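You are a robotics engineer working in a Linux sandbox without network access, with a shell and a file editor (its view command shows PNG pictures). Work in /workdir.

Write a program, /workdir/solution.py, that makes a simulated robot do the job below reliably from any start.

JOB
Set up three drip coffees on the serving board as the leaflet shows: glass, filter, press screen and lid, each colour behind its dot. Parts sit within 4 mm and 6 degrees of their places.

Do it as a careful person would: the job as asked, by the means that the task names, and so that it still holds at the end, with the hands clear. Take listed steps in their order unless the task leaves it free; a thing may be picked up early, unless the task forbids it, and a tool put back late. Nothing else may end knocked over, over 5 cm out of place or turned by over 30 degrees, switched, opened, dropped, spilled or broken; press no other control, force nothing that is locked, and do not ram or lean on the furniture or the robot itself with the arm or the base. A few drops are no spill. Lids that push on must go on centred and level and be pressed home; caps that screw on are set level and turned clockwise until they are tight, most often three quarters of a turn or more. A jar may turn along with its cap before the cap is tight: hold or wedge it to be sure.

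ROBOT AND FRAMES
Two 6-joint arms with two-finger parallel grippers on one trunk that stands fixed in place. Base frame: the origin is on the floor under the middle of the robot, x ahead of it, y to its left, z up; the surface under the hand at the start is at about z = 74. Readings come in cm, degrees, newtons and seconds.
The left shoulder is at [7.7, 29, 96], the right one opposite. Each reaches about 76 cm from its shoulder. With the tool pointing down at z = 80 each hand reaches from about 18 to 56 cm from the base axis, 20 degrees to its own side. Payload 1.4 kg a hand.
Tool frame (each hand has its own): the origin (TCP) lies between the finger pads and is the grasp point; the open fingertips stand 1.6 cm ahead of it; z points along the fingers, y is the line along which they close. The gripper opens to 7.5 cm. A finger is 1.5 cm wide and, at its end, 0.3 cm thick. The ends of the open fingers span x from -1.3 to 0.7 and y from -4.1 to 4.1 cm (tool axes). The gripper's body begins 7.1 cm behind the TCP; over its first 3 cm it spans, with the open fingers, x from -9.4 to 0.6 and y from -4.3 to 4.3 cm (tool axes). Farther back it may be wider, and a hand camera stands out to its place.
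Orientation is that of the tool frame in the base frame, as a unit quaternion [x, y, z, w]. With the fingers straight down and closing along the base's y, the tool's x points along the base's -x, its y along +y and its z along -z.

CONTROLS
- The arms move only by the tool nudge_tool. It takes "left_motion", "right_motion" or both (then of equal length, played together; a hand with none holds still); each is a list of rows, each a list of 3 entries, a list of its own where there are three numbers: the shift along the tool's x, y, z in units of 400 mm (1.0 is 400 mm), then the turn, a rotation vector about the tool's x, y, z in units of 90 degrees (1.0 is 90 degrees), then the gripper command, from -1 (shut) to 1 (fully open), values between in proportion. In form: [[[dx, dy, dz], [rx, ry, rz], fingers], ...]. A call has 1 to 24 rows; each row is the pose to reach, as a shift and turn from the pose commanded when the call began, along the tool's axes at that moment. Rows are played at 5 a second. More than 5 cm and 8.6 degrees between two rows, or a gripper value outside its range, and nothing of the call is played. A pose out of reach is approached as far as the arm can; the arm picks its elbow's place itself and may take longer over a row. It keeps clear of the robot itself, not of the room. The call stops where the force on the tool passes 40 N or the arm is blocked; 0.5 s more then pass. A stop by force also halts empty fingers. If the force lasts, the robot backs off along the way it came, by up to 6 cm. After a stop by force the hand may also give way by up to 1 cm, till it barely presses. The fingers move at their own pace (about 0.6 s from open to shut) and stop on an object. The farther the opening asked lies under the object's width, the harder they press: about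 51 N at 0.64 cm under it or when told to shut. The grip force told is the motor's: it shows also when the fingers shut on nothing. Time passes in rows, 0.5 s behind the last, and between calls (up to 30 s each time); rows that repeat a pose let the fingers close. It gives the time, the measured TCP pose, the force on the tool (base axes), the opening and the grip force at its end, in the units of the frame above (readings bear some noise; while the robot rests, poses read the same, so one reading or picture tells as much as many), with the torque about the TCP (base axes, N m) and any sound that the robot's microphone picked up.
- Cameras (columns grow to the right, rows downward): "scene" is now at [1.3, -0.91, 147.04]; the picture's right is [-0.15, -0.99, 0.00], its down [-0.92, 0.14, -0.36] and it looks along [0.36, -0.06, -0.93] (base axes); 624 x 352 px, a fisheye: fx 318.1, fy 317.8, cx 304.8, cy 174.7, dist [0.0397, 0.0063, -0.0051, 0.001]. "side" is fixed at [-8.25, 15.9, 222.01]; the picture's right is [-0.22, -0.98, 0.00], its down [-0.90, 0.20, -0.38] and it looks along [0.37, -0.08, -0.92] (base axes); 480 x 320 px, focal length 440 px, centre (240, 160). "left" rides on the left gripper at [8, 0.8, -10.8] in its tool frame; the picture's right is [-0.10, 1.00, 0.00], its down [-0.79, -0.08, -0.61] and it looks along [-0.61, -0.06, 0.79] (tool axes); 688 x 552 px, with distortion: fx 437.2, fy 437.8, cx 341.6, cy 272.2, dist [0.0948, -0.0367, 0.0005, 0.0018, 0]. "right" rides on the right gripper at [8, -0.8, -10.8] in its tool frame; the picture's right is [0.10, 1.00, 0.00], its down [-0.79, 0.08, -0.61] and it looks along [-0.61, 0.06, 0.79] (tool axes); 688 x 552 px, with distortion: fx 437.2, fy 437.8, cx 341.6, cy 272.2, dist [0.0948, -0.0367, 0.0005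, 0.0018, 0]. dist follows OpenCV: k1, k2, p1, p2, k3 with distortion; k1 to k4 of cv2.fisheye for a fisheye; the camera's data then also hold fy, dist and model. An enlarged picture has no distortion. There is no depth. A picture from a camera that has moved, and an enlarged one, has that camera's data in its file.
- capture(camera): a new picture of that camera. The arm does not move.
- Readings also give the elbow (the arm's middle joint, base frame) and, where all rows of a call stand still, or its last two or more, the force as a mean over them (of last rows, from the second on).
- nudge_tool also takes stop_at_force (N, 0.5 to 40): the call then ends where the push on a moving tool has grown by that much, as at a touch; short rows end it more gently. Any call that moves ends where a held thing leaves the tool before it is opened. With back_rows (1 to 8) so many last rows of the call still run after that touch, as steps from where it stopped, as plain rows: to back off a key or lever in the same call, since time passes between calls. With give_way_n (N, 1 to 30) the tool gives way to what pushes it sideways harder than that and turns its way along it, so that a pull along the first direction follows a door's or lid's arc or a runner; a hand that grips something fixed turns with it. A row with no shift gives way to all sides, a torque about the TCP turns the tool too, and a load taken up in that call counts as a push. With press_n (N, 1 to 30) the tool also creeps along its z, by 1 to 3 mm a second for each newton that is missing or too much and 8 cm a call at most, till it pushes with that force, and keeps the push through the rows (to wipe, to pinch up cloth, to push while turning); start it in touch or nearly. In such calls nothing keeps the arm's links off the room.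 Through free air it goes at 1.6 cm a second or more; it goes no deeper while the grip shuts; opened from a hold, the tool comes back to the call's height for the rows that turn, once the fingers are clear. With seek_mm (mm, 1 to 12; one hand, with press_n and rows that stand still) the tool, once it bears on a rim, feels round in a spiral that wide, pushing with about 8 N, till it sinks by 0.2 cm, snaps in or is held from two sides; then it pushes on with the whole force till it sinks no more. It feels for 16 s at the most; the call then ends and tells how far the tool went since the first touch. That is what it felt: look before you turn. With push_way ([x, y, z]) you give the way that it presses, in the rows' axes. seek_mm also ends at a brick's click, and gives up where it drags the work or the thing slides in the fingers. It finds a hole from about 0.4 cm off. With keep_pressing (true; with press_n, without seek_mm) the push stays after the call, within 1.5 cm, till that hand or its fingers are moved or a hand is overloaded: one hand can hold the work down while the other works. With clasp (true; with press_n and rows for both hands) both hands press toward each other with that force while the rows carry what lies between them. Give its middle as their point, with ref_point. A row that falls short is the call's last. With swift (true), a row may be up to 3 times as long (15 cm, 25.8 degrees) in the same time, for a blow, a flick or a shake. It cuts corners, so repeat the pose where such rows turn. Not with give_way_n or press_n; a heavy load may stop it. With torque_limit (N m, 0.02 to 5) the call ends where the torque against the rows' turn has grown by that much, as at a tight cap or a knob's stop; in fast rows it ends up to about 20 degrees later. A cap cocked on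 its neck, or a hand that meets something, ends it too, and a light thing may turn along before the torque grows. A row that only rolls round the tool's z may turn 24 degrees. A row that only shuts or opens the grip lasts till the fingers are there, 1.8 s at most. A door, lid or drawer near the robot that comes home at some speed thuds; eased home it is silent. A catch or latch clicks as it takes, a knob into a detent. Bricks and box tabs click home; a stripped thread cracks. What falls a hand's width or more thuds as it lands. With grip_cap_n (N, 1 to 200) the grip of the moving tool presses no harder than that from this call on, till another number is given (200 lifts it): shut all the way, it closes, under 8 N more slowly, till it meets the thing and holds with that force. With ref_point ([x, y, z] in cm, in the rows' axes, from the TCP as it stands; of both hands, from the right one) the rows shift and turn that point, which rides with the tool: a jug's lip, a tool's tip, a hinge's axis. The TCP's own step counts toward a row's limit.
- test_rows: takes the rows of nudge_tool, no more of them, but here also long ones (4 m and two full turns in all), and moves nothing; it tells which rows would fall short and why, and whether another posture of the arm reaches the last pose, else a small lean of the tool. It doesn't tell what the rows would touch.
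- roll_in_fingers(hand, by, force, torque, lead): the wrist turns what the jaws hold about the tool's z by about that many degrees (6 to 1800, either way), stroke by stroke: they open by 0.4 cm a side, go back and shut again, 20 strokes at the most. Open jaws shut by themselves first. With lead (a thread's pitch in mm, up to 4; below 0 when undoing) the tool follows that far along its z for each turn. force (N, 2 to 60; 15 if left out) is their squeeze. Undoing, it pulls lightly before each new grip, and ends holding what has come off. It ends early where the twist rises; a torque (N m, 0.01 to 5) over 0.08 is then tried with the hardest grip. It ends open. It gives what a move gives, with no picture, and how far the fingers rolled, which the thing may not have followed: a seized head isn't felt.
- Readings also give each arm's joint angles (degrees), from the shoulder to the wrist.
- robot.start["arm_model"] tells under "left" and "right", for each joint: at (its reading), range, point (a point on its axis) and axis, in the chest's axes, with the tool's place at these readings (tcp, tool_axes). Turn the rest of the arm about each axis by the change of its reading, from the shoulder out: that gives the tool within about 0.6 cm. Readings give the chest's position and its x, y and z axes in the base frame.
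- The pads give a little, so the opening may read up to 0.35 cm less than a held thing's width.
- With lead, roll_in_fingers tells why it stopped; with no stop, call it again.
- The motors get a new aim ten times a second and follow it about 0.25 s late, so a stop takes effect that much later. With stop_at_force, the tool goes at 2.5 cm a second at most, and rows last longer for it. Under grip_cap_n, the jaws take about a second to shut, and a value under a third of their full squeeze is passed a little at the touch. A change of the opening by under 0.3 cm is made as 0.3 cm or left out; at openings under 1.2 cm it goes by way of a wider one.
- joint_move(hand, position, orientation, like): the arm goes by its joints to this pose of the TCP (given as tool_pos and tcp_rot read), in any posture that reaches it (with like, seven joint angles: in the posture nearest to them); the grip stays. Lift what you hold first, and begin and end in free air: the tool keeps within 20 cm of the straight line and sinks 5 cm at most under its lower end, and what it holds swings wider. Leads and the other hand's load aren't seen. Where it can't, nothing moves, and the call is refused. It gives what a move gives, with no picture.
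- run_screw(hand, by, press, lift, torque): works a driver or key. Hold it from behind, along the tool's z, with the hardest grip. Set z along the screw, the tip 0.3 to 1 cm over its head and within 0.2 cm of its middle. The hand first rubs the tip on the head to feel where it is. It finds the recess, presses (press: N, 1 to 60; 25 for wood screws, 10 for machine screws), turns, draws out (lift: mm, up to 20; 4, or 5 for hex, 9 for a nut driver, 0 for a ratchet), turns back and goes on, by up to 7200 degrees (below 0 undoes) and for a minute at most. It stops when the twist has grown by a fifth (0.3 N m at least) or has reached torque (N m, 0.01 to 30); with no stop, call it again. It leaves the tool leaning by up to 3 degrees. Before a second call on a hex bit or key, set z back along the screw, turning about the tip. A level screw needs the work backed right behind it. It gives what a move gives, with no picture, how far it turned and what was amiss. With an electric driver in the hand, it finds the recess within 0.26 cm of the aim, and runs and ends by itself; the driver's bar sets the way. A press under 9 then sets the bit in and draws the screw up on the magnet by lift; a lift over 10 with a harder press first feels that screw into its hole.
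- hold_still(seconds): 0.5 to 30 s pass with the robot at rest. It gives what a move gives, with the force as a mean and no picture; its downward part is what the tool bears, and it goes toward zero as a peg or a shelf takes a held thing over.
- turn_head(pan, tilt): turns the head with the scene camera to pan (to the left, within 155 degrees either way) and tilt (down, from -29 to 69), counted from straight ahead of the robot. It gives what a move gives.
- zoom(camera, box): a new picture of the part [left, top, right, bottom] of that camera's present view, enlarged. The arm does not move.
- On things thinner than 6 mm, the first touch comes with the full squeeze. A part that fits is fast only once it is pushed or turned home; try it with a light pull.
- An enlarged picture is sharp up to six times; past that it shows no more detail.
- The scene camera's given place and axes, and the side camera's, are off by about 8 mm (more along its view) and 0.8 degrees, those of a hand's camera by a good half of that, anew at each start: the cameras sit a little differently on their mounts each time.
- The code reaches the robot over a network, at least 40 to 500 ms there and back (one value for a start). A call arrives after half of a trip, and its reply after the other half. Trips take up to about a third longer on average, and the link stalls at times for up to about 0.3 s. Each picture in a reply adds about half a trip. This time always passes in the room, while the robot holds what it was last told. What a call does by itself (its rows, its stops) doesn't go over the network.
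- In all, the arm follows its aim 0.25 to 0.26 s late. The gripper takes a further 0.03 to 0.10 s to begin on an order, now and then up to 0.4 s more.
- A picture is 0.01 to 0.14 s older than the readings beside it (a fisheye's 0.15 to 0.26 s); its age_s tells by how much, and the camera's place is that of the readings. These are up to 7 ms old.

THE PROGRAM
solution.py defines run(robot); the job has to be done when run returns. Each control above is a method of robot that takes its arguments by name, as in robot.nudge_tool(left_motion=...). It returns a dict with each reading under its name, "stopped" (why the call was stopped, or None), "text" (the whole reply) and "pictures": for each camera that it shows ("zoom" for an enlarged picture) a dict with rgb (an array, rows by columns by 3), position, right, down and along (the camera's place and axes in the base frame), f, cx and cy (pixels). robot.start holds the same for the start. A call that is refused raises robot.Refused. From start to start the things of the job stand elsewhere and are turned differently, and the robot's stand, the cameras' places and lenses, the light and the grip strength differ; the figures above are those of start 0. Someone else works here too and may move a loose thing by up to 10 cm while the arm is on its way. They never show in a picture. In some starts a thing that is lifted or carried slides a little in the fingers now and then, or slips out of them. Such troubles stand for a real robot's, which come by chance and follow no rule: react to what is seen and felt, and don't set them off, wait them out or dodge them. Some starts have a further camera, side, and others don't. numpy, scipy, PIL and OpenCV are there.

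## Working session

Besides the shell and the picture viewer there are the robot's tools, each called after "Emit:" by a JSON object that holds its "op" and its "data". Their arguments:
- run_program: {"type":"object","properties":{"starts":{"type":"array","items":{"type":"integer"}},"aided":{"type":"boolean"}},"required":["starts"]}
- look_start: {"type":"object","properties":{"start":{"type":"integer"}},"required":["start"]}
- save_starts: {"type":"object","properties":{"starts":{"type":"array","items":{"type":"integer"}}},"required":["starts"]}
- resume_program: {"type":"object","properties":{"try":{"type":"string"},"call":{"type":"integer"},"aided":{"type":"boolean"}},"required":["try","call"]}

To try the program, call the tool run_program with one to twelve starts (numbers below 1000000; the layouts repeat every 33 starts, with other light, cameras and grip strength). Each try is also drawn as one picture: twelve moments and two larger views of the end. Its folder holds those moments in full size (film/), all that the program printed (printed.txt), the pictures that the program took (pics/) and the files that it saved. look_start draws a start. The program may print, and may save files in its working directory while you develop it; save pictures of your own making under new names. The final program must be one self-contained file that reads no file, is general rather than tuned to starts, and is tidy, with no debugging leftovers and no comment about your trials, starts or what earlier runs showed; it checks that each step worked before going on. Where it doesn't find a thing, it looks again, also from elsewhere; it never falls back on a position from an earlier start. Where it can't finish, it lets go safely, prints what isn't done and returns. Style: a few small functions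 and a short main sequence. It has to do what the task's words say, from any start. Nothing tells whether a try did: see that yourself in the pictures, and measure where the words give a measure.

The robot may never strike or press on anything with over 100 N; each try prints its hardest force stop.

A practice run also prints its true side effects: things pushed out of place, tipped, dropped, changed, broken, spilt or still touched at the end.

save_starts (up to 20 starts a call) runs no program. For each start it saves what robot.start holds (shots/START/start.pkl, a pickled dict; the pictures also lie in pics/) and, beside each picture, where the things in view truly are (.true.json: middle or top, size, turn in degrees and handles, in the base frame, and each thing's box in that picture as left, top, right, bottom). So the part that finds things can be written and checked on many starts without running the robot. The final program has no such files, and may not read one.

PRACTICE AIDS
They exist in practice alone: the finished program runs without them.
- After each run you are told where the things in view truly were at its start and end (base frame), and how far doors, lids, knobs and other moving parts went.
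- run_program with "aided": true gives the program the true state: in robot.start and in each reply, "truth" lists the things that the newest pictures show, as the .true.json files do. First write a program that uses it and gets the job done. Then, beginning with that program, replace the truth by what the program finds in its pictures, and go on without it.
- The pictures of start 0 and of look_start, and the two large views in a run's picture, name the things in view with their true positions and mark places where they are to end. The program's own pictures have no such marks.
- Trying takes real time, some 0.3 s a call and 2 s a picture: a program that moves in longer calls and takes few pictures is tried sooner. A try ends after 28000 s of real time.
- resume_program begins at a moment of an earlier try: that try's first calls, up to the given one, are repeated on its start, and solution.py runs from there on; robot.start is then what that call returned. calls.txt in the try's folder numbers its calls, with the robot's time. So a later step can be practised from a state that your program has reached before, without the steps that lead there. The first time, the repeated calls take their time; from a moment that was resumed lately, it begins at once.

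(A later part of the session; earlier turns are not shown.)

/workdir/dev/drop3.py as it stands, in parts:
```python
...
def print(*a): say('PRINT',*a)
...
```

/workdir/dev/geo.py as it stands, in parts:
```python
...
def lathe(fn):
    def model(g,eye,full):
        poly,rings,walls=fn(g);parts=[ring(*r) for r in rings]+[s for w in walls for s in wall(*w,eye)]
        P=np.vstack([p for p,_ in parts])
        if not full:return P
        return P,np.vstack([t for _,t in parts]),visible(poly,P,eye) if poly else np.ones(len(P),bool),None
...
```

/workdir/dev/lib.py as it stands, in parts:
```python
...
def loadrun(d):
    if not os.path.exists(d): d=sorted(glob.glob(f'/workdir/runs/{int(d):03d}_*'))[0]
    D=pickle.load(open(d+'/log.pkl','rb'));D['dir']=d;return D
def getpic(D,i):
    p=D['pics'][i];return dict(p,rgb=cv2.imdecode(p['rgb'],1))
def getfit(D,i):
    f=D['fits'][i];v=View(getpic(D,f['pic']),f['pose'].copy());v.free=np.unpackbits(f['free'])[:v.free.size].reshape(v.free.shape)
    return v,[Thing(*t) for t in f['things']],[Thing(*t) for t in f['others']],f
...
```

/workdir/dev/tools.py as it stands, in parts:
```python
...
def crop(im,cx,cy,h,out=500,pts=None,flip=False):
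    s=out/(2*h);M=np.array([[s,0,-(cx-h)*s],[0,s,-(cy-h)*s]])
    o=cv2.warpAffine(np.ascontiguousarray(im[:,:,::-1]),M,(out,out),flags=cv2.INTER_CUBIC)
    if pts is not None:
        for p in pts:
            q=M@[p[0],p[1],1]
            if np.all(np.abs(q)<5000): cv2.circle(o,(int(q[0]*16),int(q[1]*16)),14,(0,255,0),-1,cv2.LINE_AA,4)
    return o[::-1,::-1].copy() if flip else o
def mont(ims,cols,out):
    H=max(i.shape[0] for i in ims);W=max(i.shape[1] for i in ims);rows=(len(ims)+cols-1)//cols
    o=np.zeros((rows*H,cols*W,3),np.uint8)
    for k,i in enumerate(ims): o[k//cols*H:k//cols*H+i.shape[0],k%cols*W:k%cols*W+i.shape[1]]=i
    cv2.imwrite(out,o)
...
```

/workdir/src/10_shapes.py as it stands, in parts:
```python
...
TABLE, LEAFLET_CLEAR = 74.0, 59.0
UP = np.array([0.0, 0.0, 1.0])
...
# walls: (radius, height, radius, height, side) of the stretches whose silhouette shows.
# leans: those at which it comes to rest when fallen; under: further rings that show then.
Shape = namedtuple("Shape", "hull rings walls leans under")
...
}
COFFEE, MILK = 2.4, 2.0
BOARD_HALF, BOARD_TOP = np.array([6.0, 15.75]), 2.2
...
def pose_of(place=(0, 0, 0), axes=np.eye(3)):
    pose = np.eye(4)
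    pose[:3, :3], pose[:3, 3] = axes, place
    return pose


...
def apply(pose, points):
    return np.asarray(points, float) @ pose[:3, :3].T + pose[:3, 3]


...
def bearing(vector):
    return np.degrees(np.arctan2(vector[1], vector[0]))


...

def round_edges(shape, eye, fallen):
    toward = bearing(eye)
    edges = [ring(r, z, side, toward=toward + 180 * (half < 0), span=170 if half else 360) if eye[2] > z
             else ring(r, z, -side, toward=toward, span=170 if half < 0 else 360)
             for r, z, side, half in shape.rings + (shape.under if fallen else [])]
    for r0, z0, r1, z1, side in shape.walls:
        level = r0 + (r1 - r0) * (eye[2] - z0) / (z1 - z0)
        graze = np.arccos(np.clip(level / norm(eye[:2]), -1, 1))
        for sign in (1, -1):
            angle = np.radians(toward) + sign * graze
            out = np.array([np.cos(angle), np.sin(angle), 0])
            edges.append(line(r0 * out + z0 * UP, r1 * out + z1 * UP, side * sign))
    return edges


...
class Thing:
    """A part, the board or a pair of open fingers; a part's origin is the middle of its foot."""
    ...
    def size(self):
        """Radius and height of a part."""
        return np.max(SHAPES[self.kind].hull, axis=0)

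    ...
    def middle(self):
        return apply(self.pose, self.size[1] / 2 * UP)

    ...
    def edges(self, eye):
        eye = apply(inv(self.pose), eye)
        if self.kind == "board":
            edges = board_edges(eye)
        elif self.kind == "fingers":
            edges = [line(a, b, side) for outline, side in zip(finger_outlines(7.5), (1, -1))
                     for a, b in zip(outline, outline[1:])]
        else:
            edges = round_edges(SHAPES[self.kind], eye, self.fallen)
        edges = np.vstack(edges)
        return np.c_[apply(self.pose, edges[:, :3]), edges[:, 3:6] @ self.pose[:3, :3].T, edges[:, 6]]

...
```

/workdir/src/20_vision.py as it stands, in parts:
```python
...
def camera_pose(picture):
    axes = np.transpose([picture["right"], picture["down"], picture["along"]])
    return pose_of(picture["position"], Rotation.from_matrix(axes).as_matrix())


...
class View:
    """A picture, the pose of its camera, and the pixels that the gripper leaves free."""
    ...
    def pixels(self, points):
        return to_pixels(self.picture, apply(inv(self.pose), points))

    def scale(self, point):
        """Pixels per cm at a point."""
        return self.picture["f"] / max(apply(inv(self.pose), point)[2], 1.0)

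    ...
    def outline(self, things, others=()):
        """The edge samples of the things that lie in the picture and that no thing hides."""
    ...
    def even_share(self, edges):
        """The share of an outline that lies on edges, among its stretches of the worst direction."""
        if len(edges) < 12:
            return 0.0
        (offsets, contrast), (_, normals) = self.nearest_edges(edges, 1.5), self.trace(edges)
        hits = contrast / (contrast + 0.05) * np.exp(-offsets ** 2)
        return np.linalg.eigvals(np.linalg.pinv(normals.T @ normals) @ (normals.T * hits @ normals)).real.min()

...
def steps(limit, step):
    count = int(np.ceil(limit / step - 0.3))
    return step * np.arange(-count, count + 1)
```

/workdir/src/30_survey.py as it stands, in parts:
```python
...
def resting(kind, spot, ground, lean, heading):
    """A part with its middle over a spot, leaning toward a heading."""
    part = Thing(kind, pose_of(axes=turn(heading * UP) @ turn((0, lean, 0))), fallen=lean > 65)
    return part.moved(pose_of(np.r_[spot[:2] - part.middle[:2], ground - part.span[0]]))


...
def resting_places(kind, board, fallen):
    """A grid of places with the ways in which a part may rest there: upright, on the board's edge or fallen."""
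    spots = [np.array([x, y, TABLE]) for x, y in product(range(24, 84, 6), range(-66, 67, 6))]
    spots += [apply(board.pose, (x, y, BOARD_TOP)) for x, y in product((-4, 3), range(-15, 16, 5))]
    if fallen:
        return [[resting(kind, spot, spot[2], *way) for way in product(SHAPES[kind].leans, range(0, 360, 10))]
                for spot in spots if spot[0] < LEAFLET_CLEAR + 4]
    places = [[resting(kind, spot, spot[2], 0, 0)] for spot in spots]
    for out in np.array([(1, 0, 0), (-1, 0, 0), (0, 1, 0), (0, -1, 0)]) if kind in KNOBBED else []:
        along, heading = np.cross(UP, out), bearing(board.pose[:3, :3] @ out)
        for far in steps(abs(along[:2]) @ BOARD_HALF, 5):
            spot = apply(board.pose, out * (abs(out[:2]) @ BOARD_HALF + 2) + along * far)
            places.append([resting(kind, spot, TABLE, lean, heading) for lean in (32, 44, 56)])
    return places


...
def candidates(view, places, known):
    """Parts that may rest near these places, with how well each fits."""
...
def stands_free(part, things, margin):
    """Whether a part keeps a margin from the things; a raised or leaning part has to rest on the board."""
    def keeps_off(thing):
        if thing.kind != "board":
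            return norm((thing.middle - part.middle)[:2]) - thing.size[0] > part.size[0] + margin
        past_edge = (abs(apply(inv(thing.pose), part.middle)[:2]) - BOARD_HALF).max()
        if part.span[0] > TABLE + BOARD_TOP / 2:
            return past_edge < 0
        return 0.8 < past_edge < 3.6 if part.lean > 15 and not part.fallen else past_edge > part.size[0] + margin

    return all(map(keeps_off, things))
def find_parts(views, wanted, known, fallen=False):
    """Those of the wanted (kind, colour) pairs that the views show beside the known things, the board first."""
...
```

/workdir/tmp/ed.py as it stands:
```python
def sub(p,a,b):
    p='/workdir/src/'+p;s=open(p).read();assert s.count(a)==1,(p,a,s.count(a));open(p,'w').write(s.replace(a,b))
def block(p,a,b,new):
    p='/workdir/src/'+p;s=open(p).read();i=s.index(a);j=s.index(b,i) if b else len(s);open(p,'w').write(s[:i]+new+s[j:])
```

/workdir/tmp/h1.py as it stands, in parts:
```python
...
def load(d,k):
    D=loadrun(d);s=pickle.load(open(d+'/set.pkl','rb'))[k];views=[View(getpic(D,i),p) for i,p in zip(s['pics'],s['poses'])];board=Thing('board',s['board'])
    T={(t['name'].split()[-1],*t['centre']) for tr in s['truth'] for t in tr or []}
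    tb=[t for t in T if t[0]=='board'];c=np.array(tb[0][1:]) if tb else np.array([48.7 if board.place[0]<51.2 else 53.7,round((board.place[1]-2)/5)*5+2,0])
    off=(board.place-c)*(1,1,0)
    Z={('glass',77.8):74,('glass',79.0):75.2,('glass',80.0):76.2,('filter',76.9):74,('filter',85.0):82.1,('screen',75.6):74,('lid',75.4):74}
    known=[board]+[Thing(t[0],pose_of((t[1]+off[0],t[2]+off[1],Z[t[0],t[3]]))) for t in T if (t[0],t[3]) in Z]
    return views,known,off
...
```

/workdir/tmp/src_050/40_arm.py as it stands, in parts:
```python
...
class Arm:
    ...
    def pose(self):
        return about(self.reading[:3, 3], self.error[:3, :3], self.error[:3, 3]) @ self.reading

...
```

```bash
cd /workdir; ./build.sh final; cp -r src tmp/src_056; cat tmp/h3.py; echo ------; cat tmp/f3.py; echo -----; cat tmp/v1.py; echo ----; cat tmp/h2.py; echo ----; cat tmp/g2.py; echo; echo ----; cat tmp/g4.py; echo ---; cat dev/lib.py
```

```text
__name__='x';exec(open('/workdir/tmp/h1.py').read());__name__='__main__'
H=[h for h in pickle.load(open('tmp/h1.pkl','rb')) if h['case'][2]=='glass' and h['case'][3][0]>22]
G=SHAPES['glass']
V={'now':(G,FALLEN),'free':(G,[3,3,.1,3,3,8]),'freez':(G,[3,3,.3,3,3,8]),
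 'foot.6':(G._replace(rings=G.rings[:2]+[(2.3,0.6,0,1)]),FALLEN),'foot.6free':(G._replace(rings=G.rings[:2]+[(2.3,0.6,0,1)]),[3,3,.1,3,3,8]),
 'rim0':(G._replace(rings=[(2.8,7.5,0,0),(2.3,0.6,0,1)]),FALLEN)}
def dbg(h):
    d,k,kind,c=h['case'];views,known,off=load(d,k);c=c+off;true=Thing('glass',h['pose'])
    places=[w for w in resting_places('glass',known[0],True) if norm((w[0].middle-c)[:2])<7]
    v=min(views,key=lambda v:abs(v.pixels(c)/v.free.shape[::-1]-0.5).max())
    near=lambda p:norm((p.middle-c)[:2])<2 and abs(p.middle[2]-c[2])<1 and norm(lean_between(p.pose,true.pose))<35
    SHAPES['glass']=G;R=[p for p in rough_places(v,places) if near(p)];s=f"{d[6:8]}/{d.split('start')[1]}.{k}".ljust(9)
    for name,(shape,spread) in V.items():
        SHAPES['glass']=shape;C=[]
        for p in R:
            _,sh=v.best_shift(v.outline([p],known)[::2],1.2*v.scale(p.place))
            m=best_match(v,[p],known,[slide_to(v,p,sh+n) for n in((0,0),(0,3),(0,-3))],spread,(3,2,1.5,1.5));q=p.moved(m.motion);C.append((v.even_share(v.outline([q],known)),m.share,q))
        e,m,q=max(C,key=lambda c:c[0]);s+=f" | {e:.2f} {m:.2f} d{norm((q.middle-c)[:2]):.1f}"+('' if shows_milk(v,q) else ' NOMILK')
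    return s
print(list(V))
with Pool(2) as P: print(*P.map(dbg,H,1),sep='\n')
------
exec(open('/workdir/dev/lib.py').read())
from multiprocessing import Pool
R=pickle.load(open('/workdir/tmp/f2.pkl','rb'))
if len(sys.argv)>1: exec(open(sys.argv[1]).read())
def cands(view,places,known):
    for part in rough_places(view,places):
        _,shift=view.best_shift(view.outline([part],known)[::2],1.2*view.scale(part.place))
        starts=[slide_to(view,part,shift+n) for n in((0,0),(0,3),(0,-3))]
        m=best_match(view,[part],known,starts,FALLEN,(3,2,1.5,1.5));part=part.moved(m.motion)
        if view.shows(part.edges(view.eye)[:,:3]).mean()>0.7 and stands_free(part,known,-1.2) and len(view.outline([part],known))>0.5*len(view.outline([part])):
            yield view.even_share(view.outline([part],known)),m.share,part,view
def one(r):
    views=[View(*v) for v in r['views']];known=[Thing(*t) for t in r['known']]
    places=resting_places('glass',known[0],True);spots=[w[0].middle for w in places]
    off=[abs(v.pixels(spots)/v.free.shape[::-1]-0.5).max(1) for v in views];C=[]
    for k,v in enumerate(views): C+=cands(v,compress(places,(np.argmin(off,0)==k)&(off[k]<0.5)),known)
    if 'milky' in globals(): C=[c for c in C if milky(c[3],c[2])]
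    C.sort(key=lambda c:-c[0]);out=[];ims=[]
    def im(c,tag):
        v=c[3];i=crop(v.picture['rgb'],*v.pixels(c[2].middle),5.5*v.scale(c[2].middle),220,v.pixels(v.outline([c[2]],known)[:,:3])[::2],False);cv2.putText(i,tag,(2,12),0,0.42,(0,0,255),1);return i
    for t in r['truth']:
        c=[c for c in C if norm((c[2].middle-t)[:2])<2.5][:1]
        out.append('T %.2f/%.2f d%.1f'%(c[0][0],c[0][1],norm((c[0][2].middle-t)[:2]))+str(np.round(milkv(c[0][3],c[0][2])).astype(int).tolist()) if c else 'T none')
        if c: ims.append(im(c[0],r['name']+' '+out[-1]))
    c=[c for c in C if all(norm((c[2].middle-t)[:2])>4.6 for t in r['truth'])][:1]
    out.append('F %.2f/%.2f'%c[0][:2]+str(c[0][2].middle.round()) if c else 'F none')
    return r['name']+' '+'; '.join(out),ims
with Pool(2) as P: O=P.map(one,R,1)
print(*[o[0] for o in O],sep='\n');mont([i for o in O for i in o[1]],6,'/workdir/tmp/m.png')
-----
def milkv(view,part):
    return [np.median(sample(view.image, view.pixels(apply(part.pose, ring(1.5, z)[:, :3]))[None])[0], axis=0) for z in (1.4,5.0)]
def milky(view,part):
    m,e=milkv(view,part)
    return m[0]>1.12*e[0] and 0.55<m[2]/m[0]<0.93 and m[1]>0.8*m[0]
SHAPES['glass']=SHAPES['glass']._replace(under=[(2.2, 0.8, 0, 1), (2.3, 2.0, -1, -1)])
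----
__name__='x';exec(open('/workdir/tmp/h1.py').read());__name__='__main__'
H=[h for h in pickle.load(open('tmp/h1.pkl','rb')) if h['case'][2]=='glass' and h['case'][3][0]>22]
def dbg(h):
    d,k,kind,c=h['case'];views,known,off=load(d,k);c=c+off;true=Thing('glass',h['pose'])
    places=[w for w in resting_places('glass',known[0],True) if norm((w[0].middle-c)[:2])<9];spots=[w[0].middle for w in places]
    oc=[abs(v.pixels(spots)/v.free.shape[::-1]-0.5).max(1) for v in views];R=[];C=[]
    near=lambda p:norm((p.middle-c)[:2])<2 and abs(p.middle[2]-c[2])<1 and norm(lean_between(p.pose,true.pose))<35
    for j,v in enumerate(views):
        P=list(compress(places,(np.argmin(oc,0)==j)&(oc[j]<0.5)))
        R+=[p for p in rough_places(v,P) if near(p)];C+=list(candidates(v,P,known))
    C.sort(key=lambda c:-c[0]);T=[x for x in C if near(x[1])];F=[x for x in C if not near(x[1]) and stands_free(x[1],known,-1.2)]
    return f"{d[6:8]}/{d.split('start')[1]}.{k} {c.round(1)} rough {len(R)} cand "+(f"{T[0][0]:.2f} free {stands_free(T[0][1],known,-1.2)}" if T else 'NONE')+(f" false {F[0][0]:.2f} {F[0][1].middle.round()}" if F else '')
with Pool(2) as P: print(*P.map(dbg,H,1),sep='\n')
----
exec(open('/workdir/dev/lib.py').read())
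cases=[]
D=loadrun('runs/054_start146')
for i in (6,37,68,99,131,163,195):
    v,T,O,_=getfit(D,i);cases.append((v,O))
D=loadrun('runs/051_start9');S=pickle.load(open('runs/051_start9/set.pkl','rb'))
for s in S: cases.append((View(getpic(D,s['pics'][0]),s['poses'][0]),[Thing('board',s['board'])]))
ims=[]
for name,off,spread,reaches,step in [(n,1.85,FALLEN,(5,3,2,1.5),10) for n in ((2.35,1.99),(2.35,1.9),(2.35,1.8),(2.35,1.7),(2.45,1.8),(2.25,1.8))]:
    SHAPES['glass']=SHAPES['glass']._replace(under=[(*name,-1,-1)])
    out=[]
    for v,O in cases:
        axis=O[0].pose@pose_of((*RECESSES[0],0))
        glass = resting("glass", np.array([off, 0]), GRIPS["glass"].seat, 70.5, 0)
        ways = [glass.moved(axis @ pose_of(axes=turn(h * UP))) for h in range(0, 360, step)]
        m,w=max([(best_match(v, [way], O, [np.eye(4)], spread, reaches), way) for way in ways if shows_milk(v, way)],key=lambda f:f[0].merit);p=w.moved(m.motion)
        out.append('%.2f h%.0f l%.0f'%(m.share,bearing(p.pose[:3,2]),p.lean))
        if name==(2.35,1.8): ims.append(crop(v.picture['rgb'],*v.pixels(p.middle),6*v.scale(p.middle),260,v.pixels(v.outline([p],O)[:,:3])[::2],False))
    print(name,' | '.join(out))
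mont(ims,5,'/workdir/tmp/m2.png')

----
import sys,re,glob
for d in sorted(glob.glob(f'runs/{sys.argv[1]}_start*'),key=lambda d:int(d.split('start')[1])):
    if len(sys.argv)>2 and d.split('start')[1] not in sys.argv[2:]: continue
    print('=====',d);last=None;out=[];lt=None
    for l in open(d+'/out.txt'):
        l=l.strip()
        if l.startswith('TRUTH'):
            t=re.sub(r"[' {}]","",l[6:]).replace('set()','-')
            k=sorted(re.findall(r'\(.*?\)',t))
            if k!=lt and (k or lt): out.append('\n  T'+''.join(k))
            lt=k
        elif l.startswith('PRINT DROP'): out.append('DROP'+l.split()[2][0]+l.split()[3]+'/'+l.split()[4])
        elif l.startswith('PRINT Looking'):
            m=l[21:]
            if m[0]=='D': continue
            out.append('!'+m.replace('the ','').replace(' is found within reach','').replace('is not where it was','lost')[:38])
        elif l.startswith('SURVEY'):
            f=re.findall(r"\('(\w)\w+', array\(\[(.*?)\]\), (\d+)\)",l);miss=re.search(r'missing \[(.*?)\] off',l).group(1).count('(')
            out.append('S'+(f'-{miss}' if miss else '')+''.join(f"<{a}{','.join(str(round(float(x))) for x in b.split(',')[:2])}@{c}>" for a,b,c in f))
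        elif l.startswith('TAKE'): out.append('t'+l.split()[1][0]+('F' if 'FALLEN' in l else ''))
        elif l.startswith('SETDOWN'): out.append('sd'+l.split('lean ')[1].split()[0])
        elif l.startswith('placed'): out.append('ok')
    print(' '.join(out))
---
import sys,glob;sys.path.insert(0,'/workdir/dev')
from tools import *
for _f in sorted(glob.glob('/workdir/src/[0-8]*.py')): exec(compile(open(_f).read(),_f,'exec'),globals())
def truth0(s):
    T={}
    for f in glob.glob(f'/workdir/shots/{s%33}/pics/*.true.json'):
        for t in json.load(open(f))['things']: T[(t['name'].split()[-1],tuple(t['centre']))]=t
    return T
def overlay(view,things,others=(),out=400,pad=15,flip=True):
    e=view.outline(things,others);u=view.pixels(e[:,:3]);u=u[view.shows(e[:,:3])]
    if len(u)==0:u=np.array([[0,0],[600,500]])
    m=(u.max(0)+u.min(0))/2
    return crop(view.picture['rgb'],*m,np.ptp(u,axis=0).max()/2+pad,out,u,flip)
def loadrun(d):
    if not os.path.exists(d): d=sorted(glob.glob(f'/workdir/runs/{int(d):03d}_*'))[0]
    D=pickle.load(open(d+'/log.pkl','rb'));D['dir']=d;return D
def getpic(D,i):
    p=D['pics'][i];return dict(p,rgb=cv2.imdecode(p['rgb'],1))
def getfit(D,i):
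    f=D['fits'][i];v=View(getpic(D,f['pic']),f['pose'].copy());v.free=np.unpackbits(f['free'])[:v.free.size].reshape(v.free.shape)
    return v,[Thing(*t) for t in f['things']],[Thing(*t) for t in f['others']],f
def showfit(D,i,m=None,scale=0.75,full=True):
    v,T,O,f=getfit(D,i);m=f['match'][0] if m is None else m
    T=[t.moved(m) for t in T];flip='dist' in v.picture
    if not full: im=overlay(v,T,O,flip=flip)
    else:
        e=v.outline(T,O);u=v.pixels(e[:,:3])[v.shows(e[:,:3])];im=v.picture['rgb'][:,:,::-1].copy()
        im[v.free==0]=im[v.free==0]*0.6+[50,0,50]
        for p in u: cv2.circle(im,(int(p[0]*16),int(p[1]*16)),18,(0,255,0),-1,cv2.LINE_AA,4)
        im=cv2.resize(im[::-1,::-1] if flip else im,None,fx=scale,fy=scale,interpolation=cv2.INTER_AREA)
    cv2.putText(im,f"{i} {f['who']} {f['match'][1]:.2f}",(3,14),0,0.5,(0,0,255),1);return im
```

```bash
cd /workdir; cat tmp/f1.py; echo -----; cat tmp/f5.py; echo ----; cat tmp/h1.py; ls runs | tail -40 | tr '\n' ' '
```

```text
exec(open('/workdir/dev/lib.py').read())
import time
from multiprocessing import Pool
ZUP=dict(glass=77.8,filter=76.9,screen=75.6,lid=75.4)
def tables(runs):
    out=[]
    for r in runs:
        for d in sorted(glob.glob(f'/workdir/runs/{r}_start*')):
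            if os.path.exists(d+'/set.pkl'):
                for k in range(len(pickle.load(open(d+'/set.pkl','rb')))): out.append((d,k))
    return out
def table(d,k):
    D=loadrun(d);S=pickle.load(open(d+'/set.pkl','rb'));s=S[k]
    views=[View(getpic(D,i),p) for i,p in zip(s['pics'],s['poses'])]
    T={}
    for ss in S:
      for tr in ss['truth']:
        for t in (tr or []): T[(t['name'].split()[-1],tuple(np.round(t['centre'],0)))]=t
    board=Thing('board',s['board'])
    tb=[t for (kk,_),t in T.items() if kk=='board']
    c=np.array(tb[0]['centre']) if tb else np.array([48.7 if board.place[0]<51.2 else 53.7,round((board.place[1]-2)/5)*5+2,0])
    off=(board.place-c)*(1,1,0)
    parts=[]
    for (kk,_),t in T.items():
        if kk in ZUP and not any(kk==a and norm(np.array(t['centre'])+off-b)<1.5 for a,b in parts): parts.append((kk,np.array(t['centre'])+off))
    return views,board,parts
def detect(views,board):
    wanted=[(k,c if k in COLOURED else '') for c in HUES for k in ORDER]
    up=find_parts(views,wanted,[board])
    for p in up: wanted.remove((p.kind,p.colour))
    return up+find_parts(views,wanted,[board]+up,fallen=True)
def one(a):
    views,board,parts=table(*a);t=time.time();found=detect(views,board);res=[];ims=[];used=[]
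    for kind,c in parts:
        m=[p for p in found if p.kind==kind and norm((p.middle-c)[:2])<2.0 and abs(p.middle[2]-c[2])<0.45];used+=m
        odd=abs(c[2]-ZUP[kind])>0.12
        if odd or not m or m[0].lean>5:
            v=min(views,key=lambda v:abs(v.pixels(c)/624-0.5).max())
            pts=v.pixels(v.outline(m[:1])[:,:3])[::2] if m and SHOW else np.zeros((0,2))
            im=crop(v.picture['rgb'],*v.pixels(c),5.5*v.scale(c),190,pts,False)
            tag=f"{a[0][-7:].split('t')[-1]}.{a[1]} {kind} {c[2]:.1f} "+(f"{m[0].lean:.0f}" if m else 'MISS');cv2.putText(im,tag,(2,12),0,0.42,(0,0,255),1)
            res.append((kind,bool(m),tag,c,im))
    return res,[(a[0][-8:],a[1],p.kind,p.middle,round(p.lean)) for p in found if p not in used],time.time()-t
SHOW=False
if __name__=='__main__':
    SHOW='show' in sys.argv
    with Pool(2) as P: R=P.map(one,tables([a for a in sys.argv[1:] if a.isdigit()]),1)
    A=[x for r,_,_ in R for x in r]
    for kind in ORDER: print(kind,sum(x[1] for x in A if x[0]==kind),'of',sum(1 for x in A if x[0]==kind),'missed:',[x[2].split()[0]+'@%.0f,%.0f,%.1f'%tuple(x[3]) for x in A if x[0]==kind and not x[1]])
    print('false',*[x for _,f,_ in R for x in f],sep='\n');print('time',np.mean([t for _,_,t in R]))
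    pickle.dump(A,open('/workdir/tmp/f1.pkl','wb'))
    mont([x[4] for kind in ORDER for x in A if x[0]==kind and x[2].split()[0].endswith('.0')],7,'/workdir/tmp/m.png')
-----
exec(open('/workdir/dev/lib.py').read())
H=pickle.load(open('tmp/f4.pkl','rb'));ims=[]
V={'old':[(2.35,1.99,-1,-1)],'a':[(2.35,1.9,-1,-1)],'v3':[(2.35,1.8,-1,-1)],'c':[(2.35,1.7,-1,-1)],'d':[(2.45,1.8,-1,-1)],'e':[(2.25,1.8,-1,-1)]}
last=None
for d,i in H:
    if d!=last: D=loadrun(d);last=d
    v,T,O,f=getfit(D,i);s=f'{d[5:]} {i} '
    for k,u in V.items():
        SHAPES['glass']=SHAPES['glass']._replace(under=u)
        m=locate(v,T,O,*f['a'],**f['k']);p=T[0].moved(m.motion)
        if k=='old': p0=p
        s+=f' | {k} {m.share:.2f} d{norm(p.middle-p0.middle):.2f} a{norm(lean_between(p.pose,p0.pose)):.0f}'
        if k=='v3': im=overlay(v,[p],O);cv2.putText(im,f'{d[5:]} {i} {m.share:.2f}',(3,18),0,0.6,(0,0,255),2);ims.append(im)
    print(s)
mont([cv2.resize(i,(270,270),interpolation=cv2.INTER_AREA) for i in ims],5,'/workdir/tmp/m.png')
----
exec(open('/workdir/dev/lib.py').read())
from multiprocessing import Pool
if len(sys.argv)>2: exec(open(sys.argv[2]).read())
def cases(runs):
    out=[]
    for d in sorted(x for r in runs for x in glob.glob(f'runs/{r}_start*')):
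        if not os.path.exists(d+'/set.pkl'): continue
        S=pickle.load(open(d+'/set.pkl','rb'));seen={}
        for k,s in enumerate(S):
            for tr in s['truth']:
                for t in tr or []:
                    kind=t['name'].split()[-1];c=np.array(t['centre'])
                    if kind in('glass','filter') and c[2] not in(77.8,79.0,76.9,85.0,80.0,79.1) and 70<c[2]<82:
                        key=(kind,*np.round(c/2));seen.setdefault(key,[])
                        if k not in [a for a,_ in seen[key]]: seen[key].append((k,c))
        for key,v in seen.items():
            for k,c in ([v[0]] if len(v)<4 else [v[0],v[-3]]): out.append((d,k,key[0],c))
    return out
def load(d,k):
    D=loadrun(d);s=pickle.load(open(d+'/set.pkl','rb'))[k];views=[View(getpic(D,i),p) for i,p in zip(s['pics'],s['poses'])];board=Thing('board',s['board'])
    T={(t['name'].split()[-1],*t['centre']) for tr in s['truth'] for t in tr or []}
    tb=[t for t in T if t[0]=='board'];c=np.array(tb[0][1:]) if tb else np.array([48.7 if board.place[0]<51.2 else 53.7,round((board.place[1]-2)/5)*5+2,0])
    off=(board.place-c)*(1,1,0)
    Z={('glass',77.8):74,('glass',79.0):75.2,('glass',80.0):76.2,('filter',76.9):74,('filter',85.0):82.1,('screen',75.6):74,('lid',75.4):74}
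    known=[board]+[Thing(t[0],pose_of((t[1]+off[0],t[2]+off[1],Z[t[0],t[3]]))) for t in T if (t[0],t[3]) in Z]
    return views,known,off
def one(a):
    d,k,kind,c=a;views,known,off=load(d,k);c=c+off
    v=min(views,key=lambda v:abs(v.pixels(c)/v.free.shape[::-1]-0.5).max());R=[]
    for lean in range(SHAPES[kind].leans[0]-32,SHAPES[kind].leans[0]+33,8):
        W=[]
        for h in range(0,360,10):
            p=resting(kind,c,74,lean,h);p.fallen=True;p=p.moved(pose_of((c-p.middle)*UP));W.append((*v.best_shift(v.outline([p],known)[::2],0.8*v.scale(c)),p))
        for sc,sh,p in sorted(W,key=lambda w:-w[0])[:3]:
            m=best_match(v,[p],known,[slide_to(v,p,sh+n) for n in((0,0),(0,3),(0,-3))],[1,1,0.1,4,4,8],(3,2,1.5,1.5));q=p.moved(m.motion);R.append((m.share,v.even_share(v.outline([q],known)),q))
    s,e,p=max(R,key=lambda r:r[0]+r[1]);tag=f"{d[6:8]}/{d.split('start')[1]}.{k} {s:.2f} {e:.2f} l{p.lean:.0f} g{p.span[0]-74:.1f}"
    im=crop(v.picture['rgb'],*v.pixels(c),6.5*v.scale(c),200,v.pixels(v.outline([p],known)[:,:3])[::3],False);cv2.putText(im,tag,(2,12),0,0.42,(0,0,255),1)
    return dict(case=a,pose=p.pose,s=s,e=e),im
if __name__=='__main__':
    C=cases(sys.argv[1].split(','))
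    with Pool(2) as P: O=P.map(one,C,1)
    pickle.dump([o[0] for o in O],open('tmp/h1.pkl','wb'));print(len(O));mont([o[1] for o in O],8,'/workdir/tmp/m.png')
051_start1 051_start12 051_start15 051_start19 051_start22 051_start27 051_start3 051_start5 051_start7 051_start9 052_start137 053_start142 053_start143 053_start144 053_start145 053_start146 053_start147 053_start148 053_start149 053_start150 053_start151 053_start152 053_start153 054_start146 055_start146 056_start0 056_start10 056_start11 056_start13 056_start14 056_start16 056_start17 056_start18 056_start2 056_start4 056_start6 056_start8 057_start0 058_start0 059_start11 
```

```bash
cd /workdir; cat > tmp/e1.py <<'EOF'
exec(open('/workdir/tmp/ed.py').read())
block('10_shapes.py','# leans: those at which','COFFEE, MILK','''# leans, propped: the leans at which it comes to rest when fallen, and against the board's edge.
Shape = namedtuple("Shape", "hull rings walls leans propped")
SHAPES = {
    "glass": Shape(
        [(2.2, 0), (2.4, 0.2), (2.9, 7.5)],
        [(2.9, 7.5, 1, 0), (2.62, 7.5, -1, 0), (2.4, 0.2, 0, 1)],
        [(2.41, 0.3, 2.88, 7.2, 0)],
        [86], []),
    "filter": Shape(
        [(2.1, 0), (2.37, 0.25), (2.37, 0.59), (3.6, 0.6), (3.9, 0.8), (3.81, 0.9), (2.67, 0.91), (2.67, 5.45),
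         (2.76, 5.55), (2.76, 5.8)],
        [(2.54, 5.8, 1, 0), (2.76, 5.77, 0, -1), (3.9, 0.8, 0, 0), (3.81, 0.9, 0, 0)],
        [(2.67, 1.2, 2.67, 5.4, 0)],
        [103], [19, 28]),
    "screen": Shape(
        [(2.1, 0), (2.3, 0.12), (2.3, 0.6), (0.3, 0.61), (0.3, 1.8), (0.68, 2.0), (0.68, 3.1), (0.6, 3.2)],
        [(2.32, 0.6, 0, 0), (2.16, 0.6, 0, 0), (2.3, 0.12, 0, 1), (0.6, 3.2, 0, -1)],
        [(0.3, 0.7, 0.3, 1.8, 0), (0.68, 2.0, 0.68, 3.1, 0)],
        [123], [32, 44, 56]),
    "lid": Shape(
        [(2.15, 0), (2.33, 0.2), (2.33, 0.6), (2.88, 0.61), (2.9, 0.83), (2.0, 1.1), (0.55, 1.3),
         (0.72, 1.65), (0.72, 2.7), (0.65, 2.8)],
        [(2.9, 0.83, 0, 0), (2.88, 0.61, 0, 1), (0.66, 2.8, 1, -1)],
        [(0.72, 1.65, 0.72, 2.7, 1)],
        [139, 180], [32, 44, 56]),
}
FALLEN_RINGS = {"glass": [(2.8, 7.5, 0, 0), (2.3, 0.6, 0, 1), (2.35, 1.9, -1, -1)],
                "filter": SHAPES["filter"].rings + [(2.37, 0.25, 0, 0)],
                "screen": SHAPES["screen"].rings,
                "lid": SHAPES["lid"].rings + [(2.33, 0.2, 0, 0), (2.1, 0, 0, 0)]}
''')
sub('10_shapes.py','def round_edges(shape, eye, fallen):','def round_edges(rings, walls, eye):')
sub('10_shapes.py','in shape.rings + (shape.under if fallen else [])]','in rings]')
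sub('10_shapes.py','side in shape.walls:','side in walls:')
sub('10_shapes.py','''            edges = round_edges(SHAPES[self.kind], eye, self.fallen)
''','''            shape = SHAPES[self.kind]
            edges = round_edges(FALLEN_RINGS[self.kind] if self.fallen else shape.rings, shape.walls, eye)
''')
block('30_survey.py','    for out in np.array([(1, 0, 0)','    return places','''    past_edge = Thing(kind, np.eye(4)).size[0] - 0.5
    for out in np.array([(1, 0, 0), (-1, 0, 0), (0, 1, 0), (0, -1, 0)]) if SHAPES[kind].propped else []:
        along, heading = np.cross(UP, out), bearing(board.pose[:3, :3] @ out)
        for far in steps(abs(along[:2]) @ BOARD_HALF, 5):
            spot = apply(board.pose, out * (abs(out[:2]) @ BOARD_HALF + past_edge) + along * far)
            places.append([resting(kind, spot, TABLE, lean, heading) for lean in SHAPES[kind].propped])
''')
EOF
python3 tmp/e1.py; python3 - <<'EOF'
import pickle,numpy as np
exec(open('/workdir/dev/lib.py').read())
H=pickle.load(open('/workdir/tmp/h1.pkl','rb'))
for h in H:
    d,k,kind,c=h['case']
    if kind=='filter': print(d,k,c,'%.2f %.2f'%(h['s'],h['e']),'%.0f'%Thing(kind,h['pose']).lean)
EOF
```

```text
runs/056_start14 7 [50.2 10.9 77.5] 0.54 0.47 106
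runs/056_start14 14 [50.2 10.9 77.5] 0.50 0.44 105
runs/056_start16 8 [53.5 10.5 77.9] 0.50 0.46 94
runs/056_start16 9 [58.   6.5 77.5] 0.43 0.36 83
runs/056_start16 11 [58.1  6.4 77.5] 0.41 0.36 82
runs/056_start16 9 [52.8 11.9 77.4] 0.51 0.48 99
runs/056_start16 11 [52.8 11.9 77.4] 0.47 0.38 100
runs/056_start16 10 [43.8 10.6 77.9] 0.51 0.49 109
runs/056_start16 11 [43.8 10.6 77.9] 0.47 0.42 106
runs/056_start17 5 [38.4 34.9 77.3] 0.63 0.57 103
runs/056_start17 8 [38.1 35.  77.3] 0.62 0.56 102
runs/056_start18 7 [56.4 16.1 77.4] 0.53 0.44 100
runs/056_start18 8 [56.4 16.1 77.4] 0.53 0.45 100
runs/056_start4 5 [46.1 26.3 77.3] 0.58 0.54 102
runs/056_start4 7 [47.5 47.4 77.3] 0.69 0.67 103
runs/056_start4 7 [47.2 28.9 77.3] 0.61 0.59 103
runs/056_start6 12 [50.7 16.1 77.3] 0.67 0.65 103
runs/056_start6 14 [50.7 16.1 77.3] 0.66 0.64 103
runs/056_start8 7 [45.4 22.4 77.3] 0.64 0.58 101
runs/056_start8 8 [19.1 27.6 77.3] 0.75 0.74 104
runs/056_start8 9 [19.1 27.6 77.3] 0.47 0.39 104
```

```bash
cd /workdir; python3 tmp/g4.py 056 | cut -c1-260
```

```text
===== runs/056_start0
S tl DROPg9/16 
  T(glass,36.5,3.3,76.6) S<g41,4@86> tl DROPg8/20 
  T(glass,36.5,3.3,76.6)(glass,40.5,29.8,76.6) S<g41,4@86><g42,26@86> tl DROPg13/15 
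  T(glass,36.5,3.3,76.6)(glass,40.5,29.8,76.6)(glass,49.1,-4.3,80.0) S<g50,-5@0><g42,26@86><g41,4@86> tl ok trF sd6 
  T(glass,30.7,-1.3,76.6)(glass,40.5,29.8,76.6) S-1<g42,26@86> tlF sd16 
  T(glass,27.5,0.4,76.6)(glass,36.6,-8.2,76.6) S-2 !no glass. S-2 !no glass. S-2 !no glass. S-1<g35,-6@86> trF sd6 
  T(glass,27.5,0.4,76.6) S-1 tl ok !no glass. S-1 !no glass. S-1 !no glass. S-1 !no glass. S-1 !no glass. S-1 !no glass. S-1 !no glass.
===== runs/056_start2
S tl DROPg5/19 S tl DROPg4/17 S tl DROPg6/16 
  T(glass,18.4,15.1,76.6) S-1 tl ok tl ok !no glass. S-1 !no glass. S-1 !no glass. S-1 !no glass. S-1 !no glass. S-1 !no glass. S-1 !no glass.
===== runs/056_start4
S tr DROPg3/16 S tr DROPg12/15 
  T(glass,43.8,-2.8,80.0) S<g43,-3@0> tl DROPg7/9 
  T(glass,46.4,10.3,80.0) S<g46,10@0> tr ok tl ok tl ok 
  T S tl DROPf13/26 
  T(filter,46.1,26.3,77.3) S<f48,26@103> tl DROPf14/16 S<f48,25@103><f50,7@103> tl DROPf22/23 
  T(filter,47.2,28.9,77.3)(filter,47.5,47.4,77.3) S<f47,50@103><f48,27@103><f50,7@103> tlF sd13 
  T(filter,47.5,47.4,77.3) S-1<f47,51@103> tr ok tlF sd13 
  T S<f50,8@103> tr !glass lost. sd0 S<f50,8@103> tr !glass lost. sd0 S<f50,7@103> tl ok !no filter. 
  T(filter,44.3,5.7,79.1) S<f44,6@0> tl ok 
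  T S
===== runs/056_start6
S tr DROPg7/14 
  T(glass,34.6,-2.6,76.6) S<g38,-1@86> tr DROPg5/18 S<g38,-1@86> tr DROPg6/15 
  T(glass,35.0,-4.9,76.6)(glass,50.5,58.4,76.6) S<g38,-3@86><g51,55@86> tl !glass lost. S<g38,-3@86><g51,55@87> tr !fingers did not get round glass. S<g38,-3@86><g51,55@86> tl ok tlF !fingers did not get round glass. S<g38,-3@86><g51,55@87> tlF sd7 
  T(glass,35.0,-4.9,76.6) S<g38,-3@86> tl ok tlF !fingers did not get round glass. S<g38,-3@86> tlF sd4 
  T S tl ok S tl DROPf20/26 S-1 tl DROPf15/17 
  T(filter,49.7,0.9,79.1)(filter,50.7,16.1,77.3)(glass,48.8,-6.8,78.8) S<f49,1@0><f53,17@103><g48,-3@86> trF sd16 
  T(filter,49.7,0.9,79.1)(filter,50.7,16.1,77.3) S<f49,1@0><f53,17@103> tl !glass cannot be made out in fingers. sd0 
  T(filter,49.6,1.4,79.1)(filter,50.7,16.1,77.3)(glass,34.0,0.7,76.6) S<f49,2@0><f53,17@103><g31,4@86> !glass lost. S<f49,2@0><f53,17@103><g31,4@86> tlF !glass lost. 
  T(filter,49.6,1.4,79.1)(filter,50.7,16.1,77.3)(glass,33.8,0.5,76.6) S<f49,2@0><f53,17@103><g31,3@86> trF !fingers did not get round glass.
===== runs/056_start8
S tr DROPg7/14 S tl !glass lost. S tl DROPg12/15 
  T(glass,49.4,-0.1,80.0) S<g50,1@1> tl DROPg6/8 
  T(glass,48.5,8.6,80.0) S<g48,9@0> tr ok tl ok tl ok 
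  T S tl DROPf13/16 
  T(filter,49.1,7.0,84.2) S<f50,10@103> tl DROPf13/26 
  T(filter,45.4,22.4,77.3)(filter,49.1,7.0,84.2) S<f48,23@103><f50,10@103> tl DROPf9/14 
  T(filter,19.1,27.6,77.3)(filter,49.1,7.0,84.2) S-1<f44,19@103><f50,10@103> tlF !filter lost. S-2<f50,10@103> !no filter. S-2<f50,10@103> !no filter. S-1<f50,10@102><f44,19@103> tlF !filter lost.
===== runs/056_start10
S tr DROPg11/16 
  T(glass,48.4,-14.2,78.8) S-1 tl DROPg5/15 
  T(glass,48.4,-14.2,78.8)(glass,61.8,2.0,76.6) S-1<g58,2@86> tl DROPg5/19 S-1<g58,2@86> tr !board lost. sd0 
  T(glass,50.0,-23.1,78.6)(glass,61.8,2.0,76.6) S<g57,3@86><g48,-20@86> tr !glass lost. S<g57,3@86><g48,-20@86> tr ok trF sd16 
  T(glass,61.8,2.0,76.6) S<g58,2@86> tr ok tlF sd86 
  T(glass,35.8,-4.5,76.6) S-1 !no glass. S-1 !no glass. S-1 !no glass. S-1 !no glass. S-1 !no glass. S-1 !no glass.
===== runs/056_start11
S tl DROPg12/20 
  T(glass,46.9,12.4,80.0) S<g48,12@1> tl DROPg6/10 
  T(glass,52.1,1.2,78.9) S-1 tl DROPg12/15 
  T(glass,34.9,7.3,76.6)(glass,52.0,1.3,78.9) S-1<g39,6@86> tl ok tlF sd6 
  T(glass,18.8,8.4,76.6) S-1 tl ok !no glass. S-1 !no glass. S-1 !no glass. S-1 !no glass. S-1 !no glass. S-1 !no glass. S-1 !no glass.
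===== runs/056_start13
S tr DROPg9/16 
  T(glass,46.9,-5.5,80.0) S<g47,-4@0> tr DROPg5/7 
  T(glass,46.9,-15.3,80.0) S<g47,-14@0> tl DROPg8/20 
  T(glass,42.6,17.8,76.6)(glass,46.9,-15.3,80.0) S<g47,-14@0><g43,16@86> tl !board lost. sd0 S<g48,-14@0><g43,15@86> tr !board lost. sd0 S<g48,-14@0><g43,15@86> tr !board lost. sd0 S<g47,-14@0><g43,15@86> tr !board lost. sd0
===== runs/056_start14
S tr DROPg4/17 
  T(glass,37.6,2.9,76.6) S-1 tr DROPg16/20 
  T(glass,37.0,2.3,76.6)(glass,44.9,-9.1,80.0) S<g45,-9@0><g34,5@87> tl DROPg3/7 
  T(glass,37.0,2.3,76.6)(glass,46.3,-5.0,80.0) S<g46,-5@0><g34,5@87> tr ok tl ok trF sd17 
  T S tl ok S tl DROPf6/25 S tl DROPf9/16 
  T(filter,50.2,10.9,77.5) S<f47,9@103> tl !filter lost. S<f47,9@103> tl DROPf3/16 S<f48,9@104> tl ok tl ok !no filter. S<f50,-19@0><f48,9@104> tr ok tlF !filter has another colour. S<f48,9@104> !no filter. S<f47,9@103> tlF !filter lost. S<f47,9@103> !no filte
===== runs/056_start16
S tr !glass lost. S tr DROPg13/20 
  T(glass,46.1,-9.1,78.8) S<g45,-6@86> tl DROPg9/11 
  T(glass,45.8,20.5,76.6)(glass,46.2,-9.1,78.8) S<g46,17@87><g45,-6@86> tl DROPg5/7 S<g46,17@87><g45,-6@86> tl ok tlF sd3 
  T(glass,46.2,-9.1,78.8) S<g45,-6@86> tr ok trF sd16 
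  T S tl ok S tl DROPf16/27 
  T(filter,53.5,10.5,77.9) S<f52,9@103> tl DROPf14/19 
  T(filter,52.8,11.9,77.4)(filter,58.0,6.5,77.5) S-2 tl DROPf9/15 
  T(filter,43.8,10.6,77.9)(filter,52.8,11.9,77.4)(filter,58.0,6.5,77.5) S-2<f42,9@103> tlF !filter lost. 
  T(filter,43.8,10.6,77.9)(filter,52.8,11.9,77.4)(filter,58.1,6.4,77.5) S-1<f42,9@103><f51,10@102> tlF !filter lost. S-1<f42,8@103><f51,10@102> tlF !filter lost. S-1<f42,9@103><f51,11@102> tlF !filter has another colour.
===== runs/056_start17
S tr DROPg4/12 S tl DROPg5/9 
  T(glass,47.8,5.9,80.0) S<g48,7@0> tl DROPg3/8 
  T(glass,48.7,8.6,80.0) S<g49,10@0> tr ok tl ok tl ok 
  T S tl DROPf10/20 
  T(filter,38.4,34.9,77.3) S<f38,38@103> tl DROPf17/19 
  T(filter,38.4,34.9,77.3)(filter,50.7,22.6,79.1) S<f50,24@0><f38,38@103> tl DROPf6/7 
  T(filter,38.1,34.9,77.3) S-1<f37,39@103> tlF !fingers did not get round filter. !left arm did not get there (out of rea 
  T(filter,38.1,35.0,77.3) S-1<f37,39@103> tlF !fingers did not get round filter. !left arm did not get there (out of rea
===== runs/056_start18
S tr DROPg3/18 S tr DROPg10/16 
  T(glass,50.2,-5.4,80.0) S<g50,-7@0> tl DROPg3/7 
  T(glass,50.3,-3.5,80.0) S<g50,-5@0> tl ok tl ok tl sd0 
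  T S tr ok S tl DROPf8/17 S<f54,13@102> tl DROPf10/13 
  T(filter,0.8,32.6,3.3)(filter,56.4,16.1,77.4) S-1<f54,13@102> tl sd0 S-1<f54,13@102> tr DROPf8/17 S-1<f53,14@103> tr ok tlF !filter lost. S-1<f54,13@102> tlF !filter lost. !left arm did not get there (out of rea 
  T(filter,0.8,32.6,3.3) S-1 tl ok !no filter. S-1 !no filter. S-1 !no filter. S-1 !no filter. S-1 !no filter. S-1 !no filter. S-1 !no filter.
```

```bash
cd /workdir; python3 - <<'EOF'
exec(open('/workdir/tmp/ed.py').read())
sub('30_survey.py','''        return 0.8 < past_edge < 3.6 if part.lean > 15 and not part.fallen else past_edge > part.size[0] + margin
''','''        if part.lean > 15 and not part.fallen:
            return 0.8 < past_edge < part.size[0] + 1.2
        return past_edge > part.size[0] + margin
''')
EOF
cat > tmp/i1.py <<'EOF'
__name__='x';exec(open('/workdir/tmp/h1.py').read());__name__='__main__'
H=[h for h in pickle.load(open('tmp/h1.pkl','rb')) if h['case'][2]=='filter' and h['case'][3][0]>22]
def dbg(h):
    d,k,kind,c=h['case'];views,known,off=load(d,k);c=c+off
    known=[t for t in known if t.kind in('board','glass')]
    P=find_parts(views,[('filter',x) for x in HUES],known)
    s=f"{d[6:8]}/{d.split('start')[1]}.{k} {c.round(1)} ";ims=[]
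    for p in P:
        v=min(views,key=lambda v:abs(v.pixels(p.middle)/v.free.shape[::-1]-0.5).max());e=v.even_share(v.outline([p],known))
        if p.lean>3 or norm((p.middle-c)[:2])<3:
            s+=f" | {p.colour} {p.middle.round(1)} l{p.lean:.0f} e{e:.2f}"+('*' if norm((p.middle-c)[:2])<2 else '')
            im=crop(v.picture['rgb'],*v.pixels(p.middle),6.5*v.scale(c),200,v.pixels(v.outline([p],known)[:,:3])[::3],False);cv2.putText(im,f"{d.split('start')[1]}.{k} l{p.lean:.0f} {e:.2f}",(2,12),0,0.42,(0,0,255),1);ims.append(im)
    return s,ims
with Pool(2) as P: O=P.map(dbg,H,1)
print(*[o[0] for o in O],sep='\n');mont([i for o in O for i in o[1]],6,'/workdir/tmp/m.png')
EOF
time python3 tmp/i1.py
```

```text
56/14.7 [49.9 10.6 77.5]  | yellow [49.9 10.6 77.4] l21 e0.65*
56/14.14 [49.9 10.7 77.5]  | yellow [49.9 10.7 77.4] l21 e0.66*
56/16.8 [53.9 10.6 77.9]  | blue [53.9 10.7 77.8] l31 e0.65*
56/16.9 [58.4  6.7 77.5]  | yellow [58.5  6.8 77.4] l20 e0.65* | blue [53.1 12.2 77.4] l18 e0.57
56/16.11 [58.4  6.4 77.5]  | yellow [58.3  6.5 77.4] l20 e0.68* | red [44.1 10.6 77.8] l31 e0.68 | blue [52.9 12.  77.4] l18 e0.50
56/16.9 [53.2 12.1 77.4]  | yellow [58.5  6.8 77.4] l20 e0.65 | blue [53.1 12.2 77.4] l18 e0.57*
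56/16.11 [53.1 11.9 77.4]  | yellow [58.3  6.5 77.4] l20 e0.68 | red [44.1 10.6 77.8] l31 e0.68 | blue [52.9 12.  77.4] l18 e0.50*
56/16.10 [44.2 10.8 77.9]  | red [44.3 10.8 77.7] l30 e0.66* | yellow [58.5  6.8 77.4] l20 e0.65 | blue [53.1 12.2 77.4] l18 e0.50
56/16.11 [44.1 10.6 77.9]  | yellow [58.3  6.5 77.4] l20 e0.68 | red [44.1 10.6 77.8] l31 e0.68* | blue [52.9 12.  77.4] l18 e0.50
56/17.5 [38.4 35.9 77.3] 
56/17.8 [38.1 36.  77.3] 
56/18.7 [56.2 14.8 77.4]  | yellow [56.2 14.8 77.5] l20 e0.64*
56/18.8 [56.2 14.8 77.4]  | yellow [56.2 14.8 77.5] l20 e0.64*
56/4.5 [45.5 26.6 77.3] 
56/4.7 [46.9 47.6 77.3] 
56/4.7 [46.6 29.1 77.3] 
56/6.12 [50.4 16.3 77.3] 
56/6.14 [50.2 16.6 77.3] 
56/8.7 [45.1 23.  77.3] 
real	0m33.885s
user	1m3.643s
sys	0m0.395s
```

```bash
cd /workdir; for r in 040 041 042 043 044 045 046 047 048 049 050 051 052; do echo -n "$r: "; ls runs/${r}_*/log.pkl 2>/dev/null | wc -l; done; cat > tmp/i2.py <<'EOF'
exec(open('/workdir/dev/lib.py').read())
from multiprocessing import Pool
def surveys(d):
    D=loadrun(d);seen=set()
    for i,f in enumerate(D['fits']):
        if f['who']=='seen_at' and f['pic'] not in seen:
            seen.add(f['pic']);v,T,O,_=getfit(D,i);mount=inv(camera_pose(v.picture))@v.pose
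            P=[getpic(D,f['pic']+k) for k in range(3)]
            yield [View(p,camera_pose(p)@mount) for p in P],O[0]
def one(d):
    out=[]
    for k,(views,board) in enumerate(surveys(d)):
        if k>1: break
        known=[board]+([Thing('glass',board.pose@pose_of((*r,1.2))) for r in RECESSES] if k else [])
        places=resting_places('filter',board,False);places=[w for w in places if w[0].lean>5];spots=[w[0].middle for w in places]
        off=[abs(v.pixels(spots)/v.free.shape[::-1]-0.5).max(1) for v in views];C=[]
        LEAST_SHARE['filter']=0.25
        for j,v in enumerate(views): C+=candidates(v,compress(places,(np.argmin(off,0)==j)&(off[j]<0.5)),known)
        LEAST_SHARE['filter']=0.42
        C=[c for c in C if c[1].colour and stands_free(c[1],known,-1.2)]
        if C:
            c=max(C,key=lambda c:c[0]);F=find_parts(views,[('filter',x) for x in HUES],known)
            out.append(f"{d[5:]}.{k} {c[0]:.2f} {c[1].colour} {c[1].middle.round()} l{c[1].lean:.0f} -> "+' '.join(f"{p.colour[0]}{p.lean:.0f}" for p in F))
    return out
R=[os.path.dirname(f) for r in sys.argv[1:] for f in sorted(glob.glob(f'runs/{r}_*/log.pkl'))]
with Pool(2) as P: O=P.map(one,R,1)
print(len(R));print(*[x for o in O for x in o],sep='\n')
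EOF
time python3 tmp/i2.py 047 048 049 050
```

```text
040: 1
041: 1
042: 1
043: 1
044: 1
045: 12
046: 12
047: 12
048: 0
049: 0
050: 12
051: 10
052: 1
24

real	0m23.521s
user	0m45.067s
sys	0m0.902s
```

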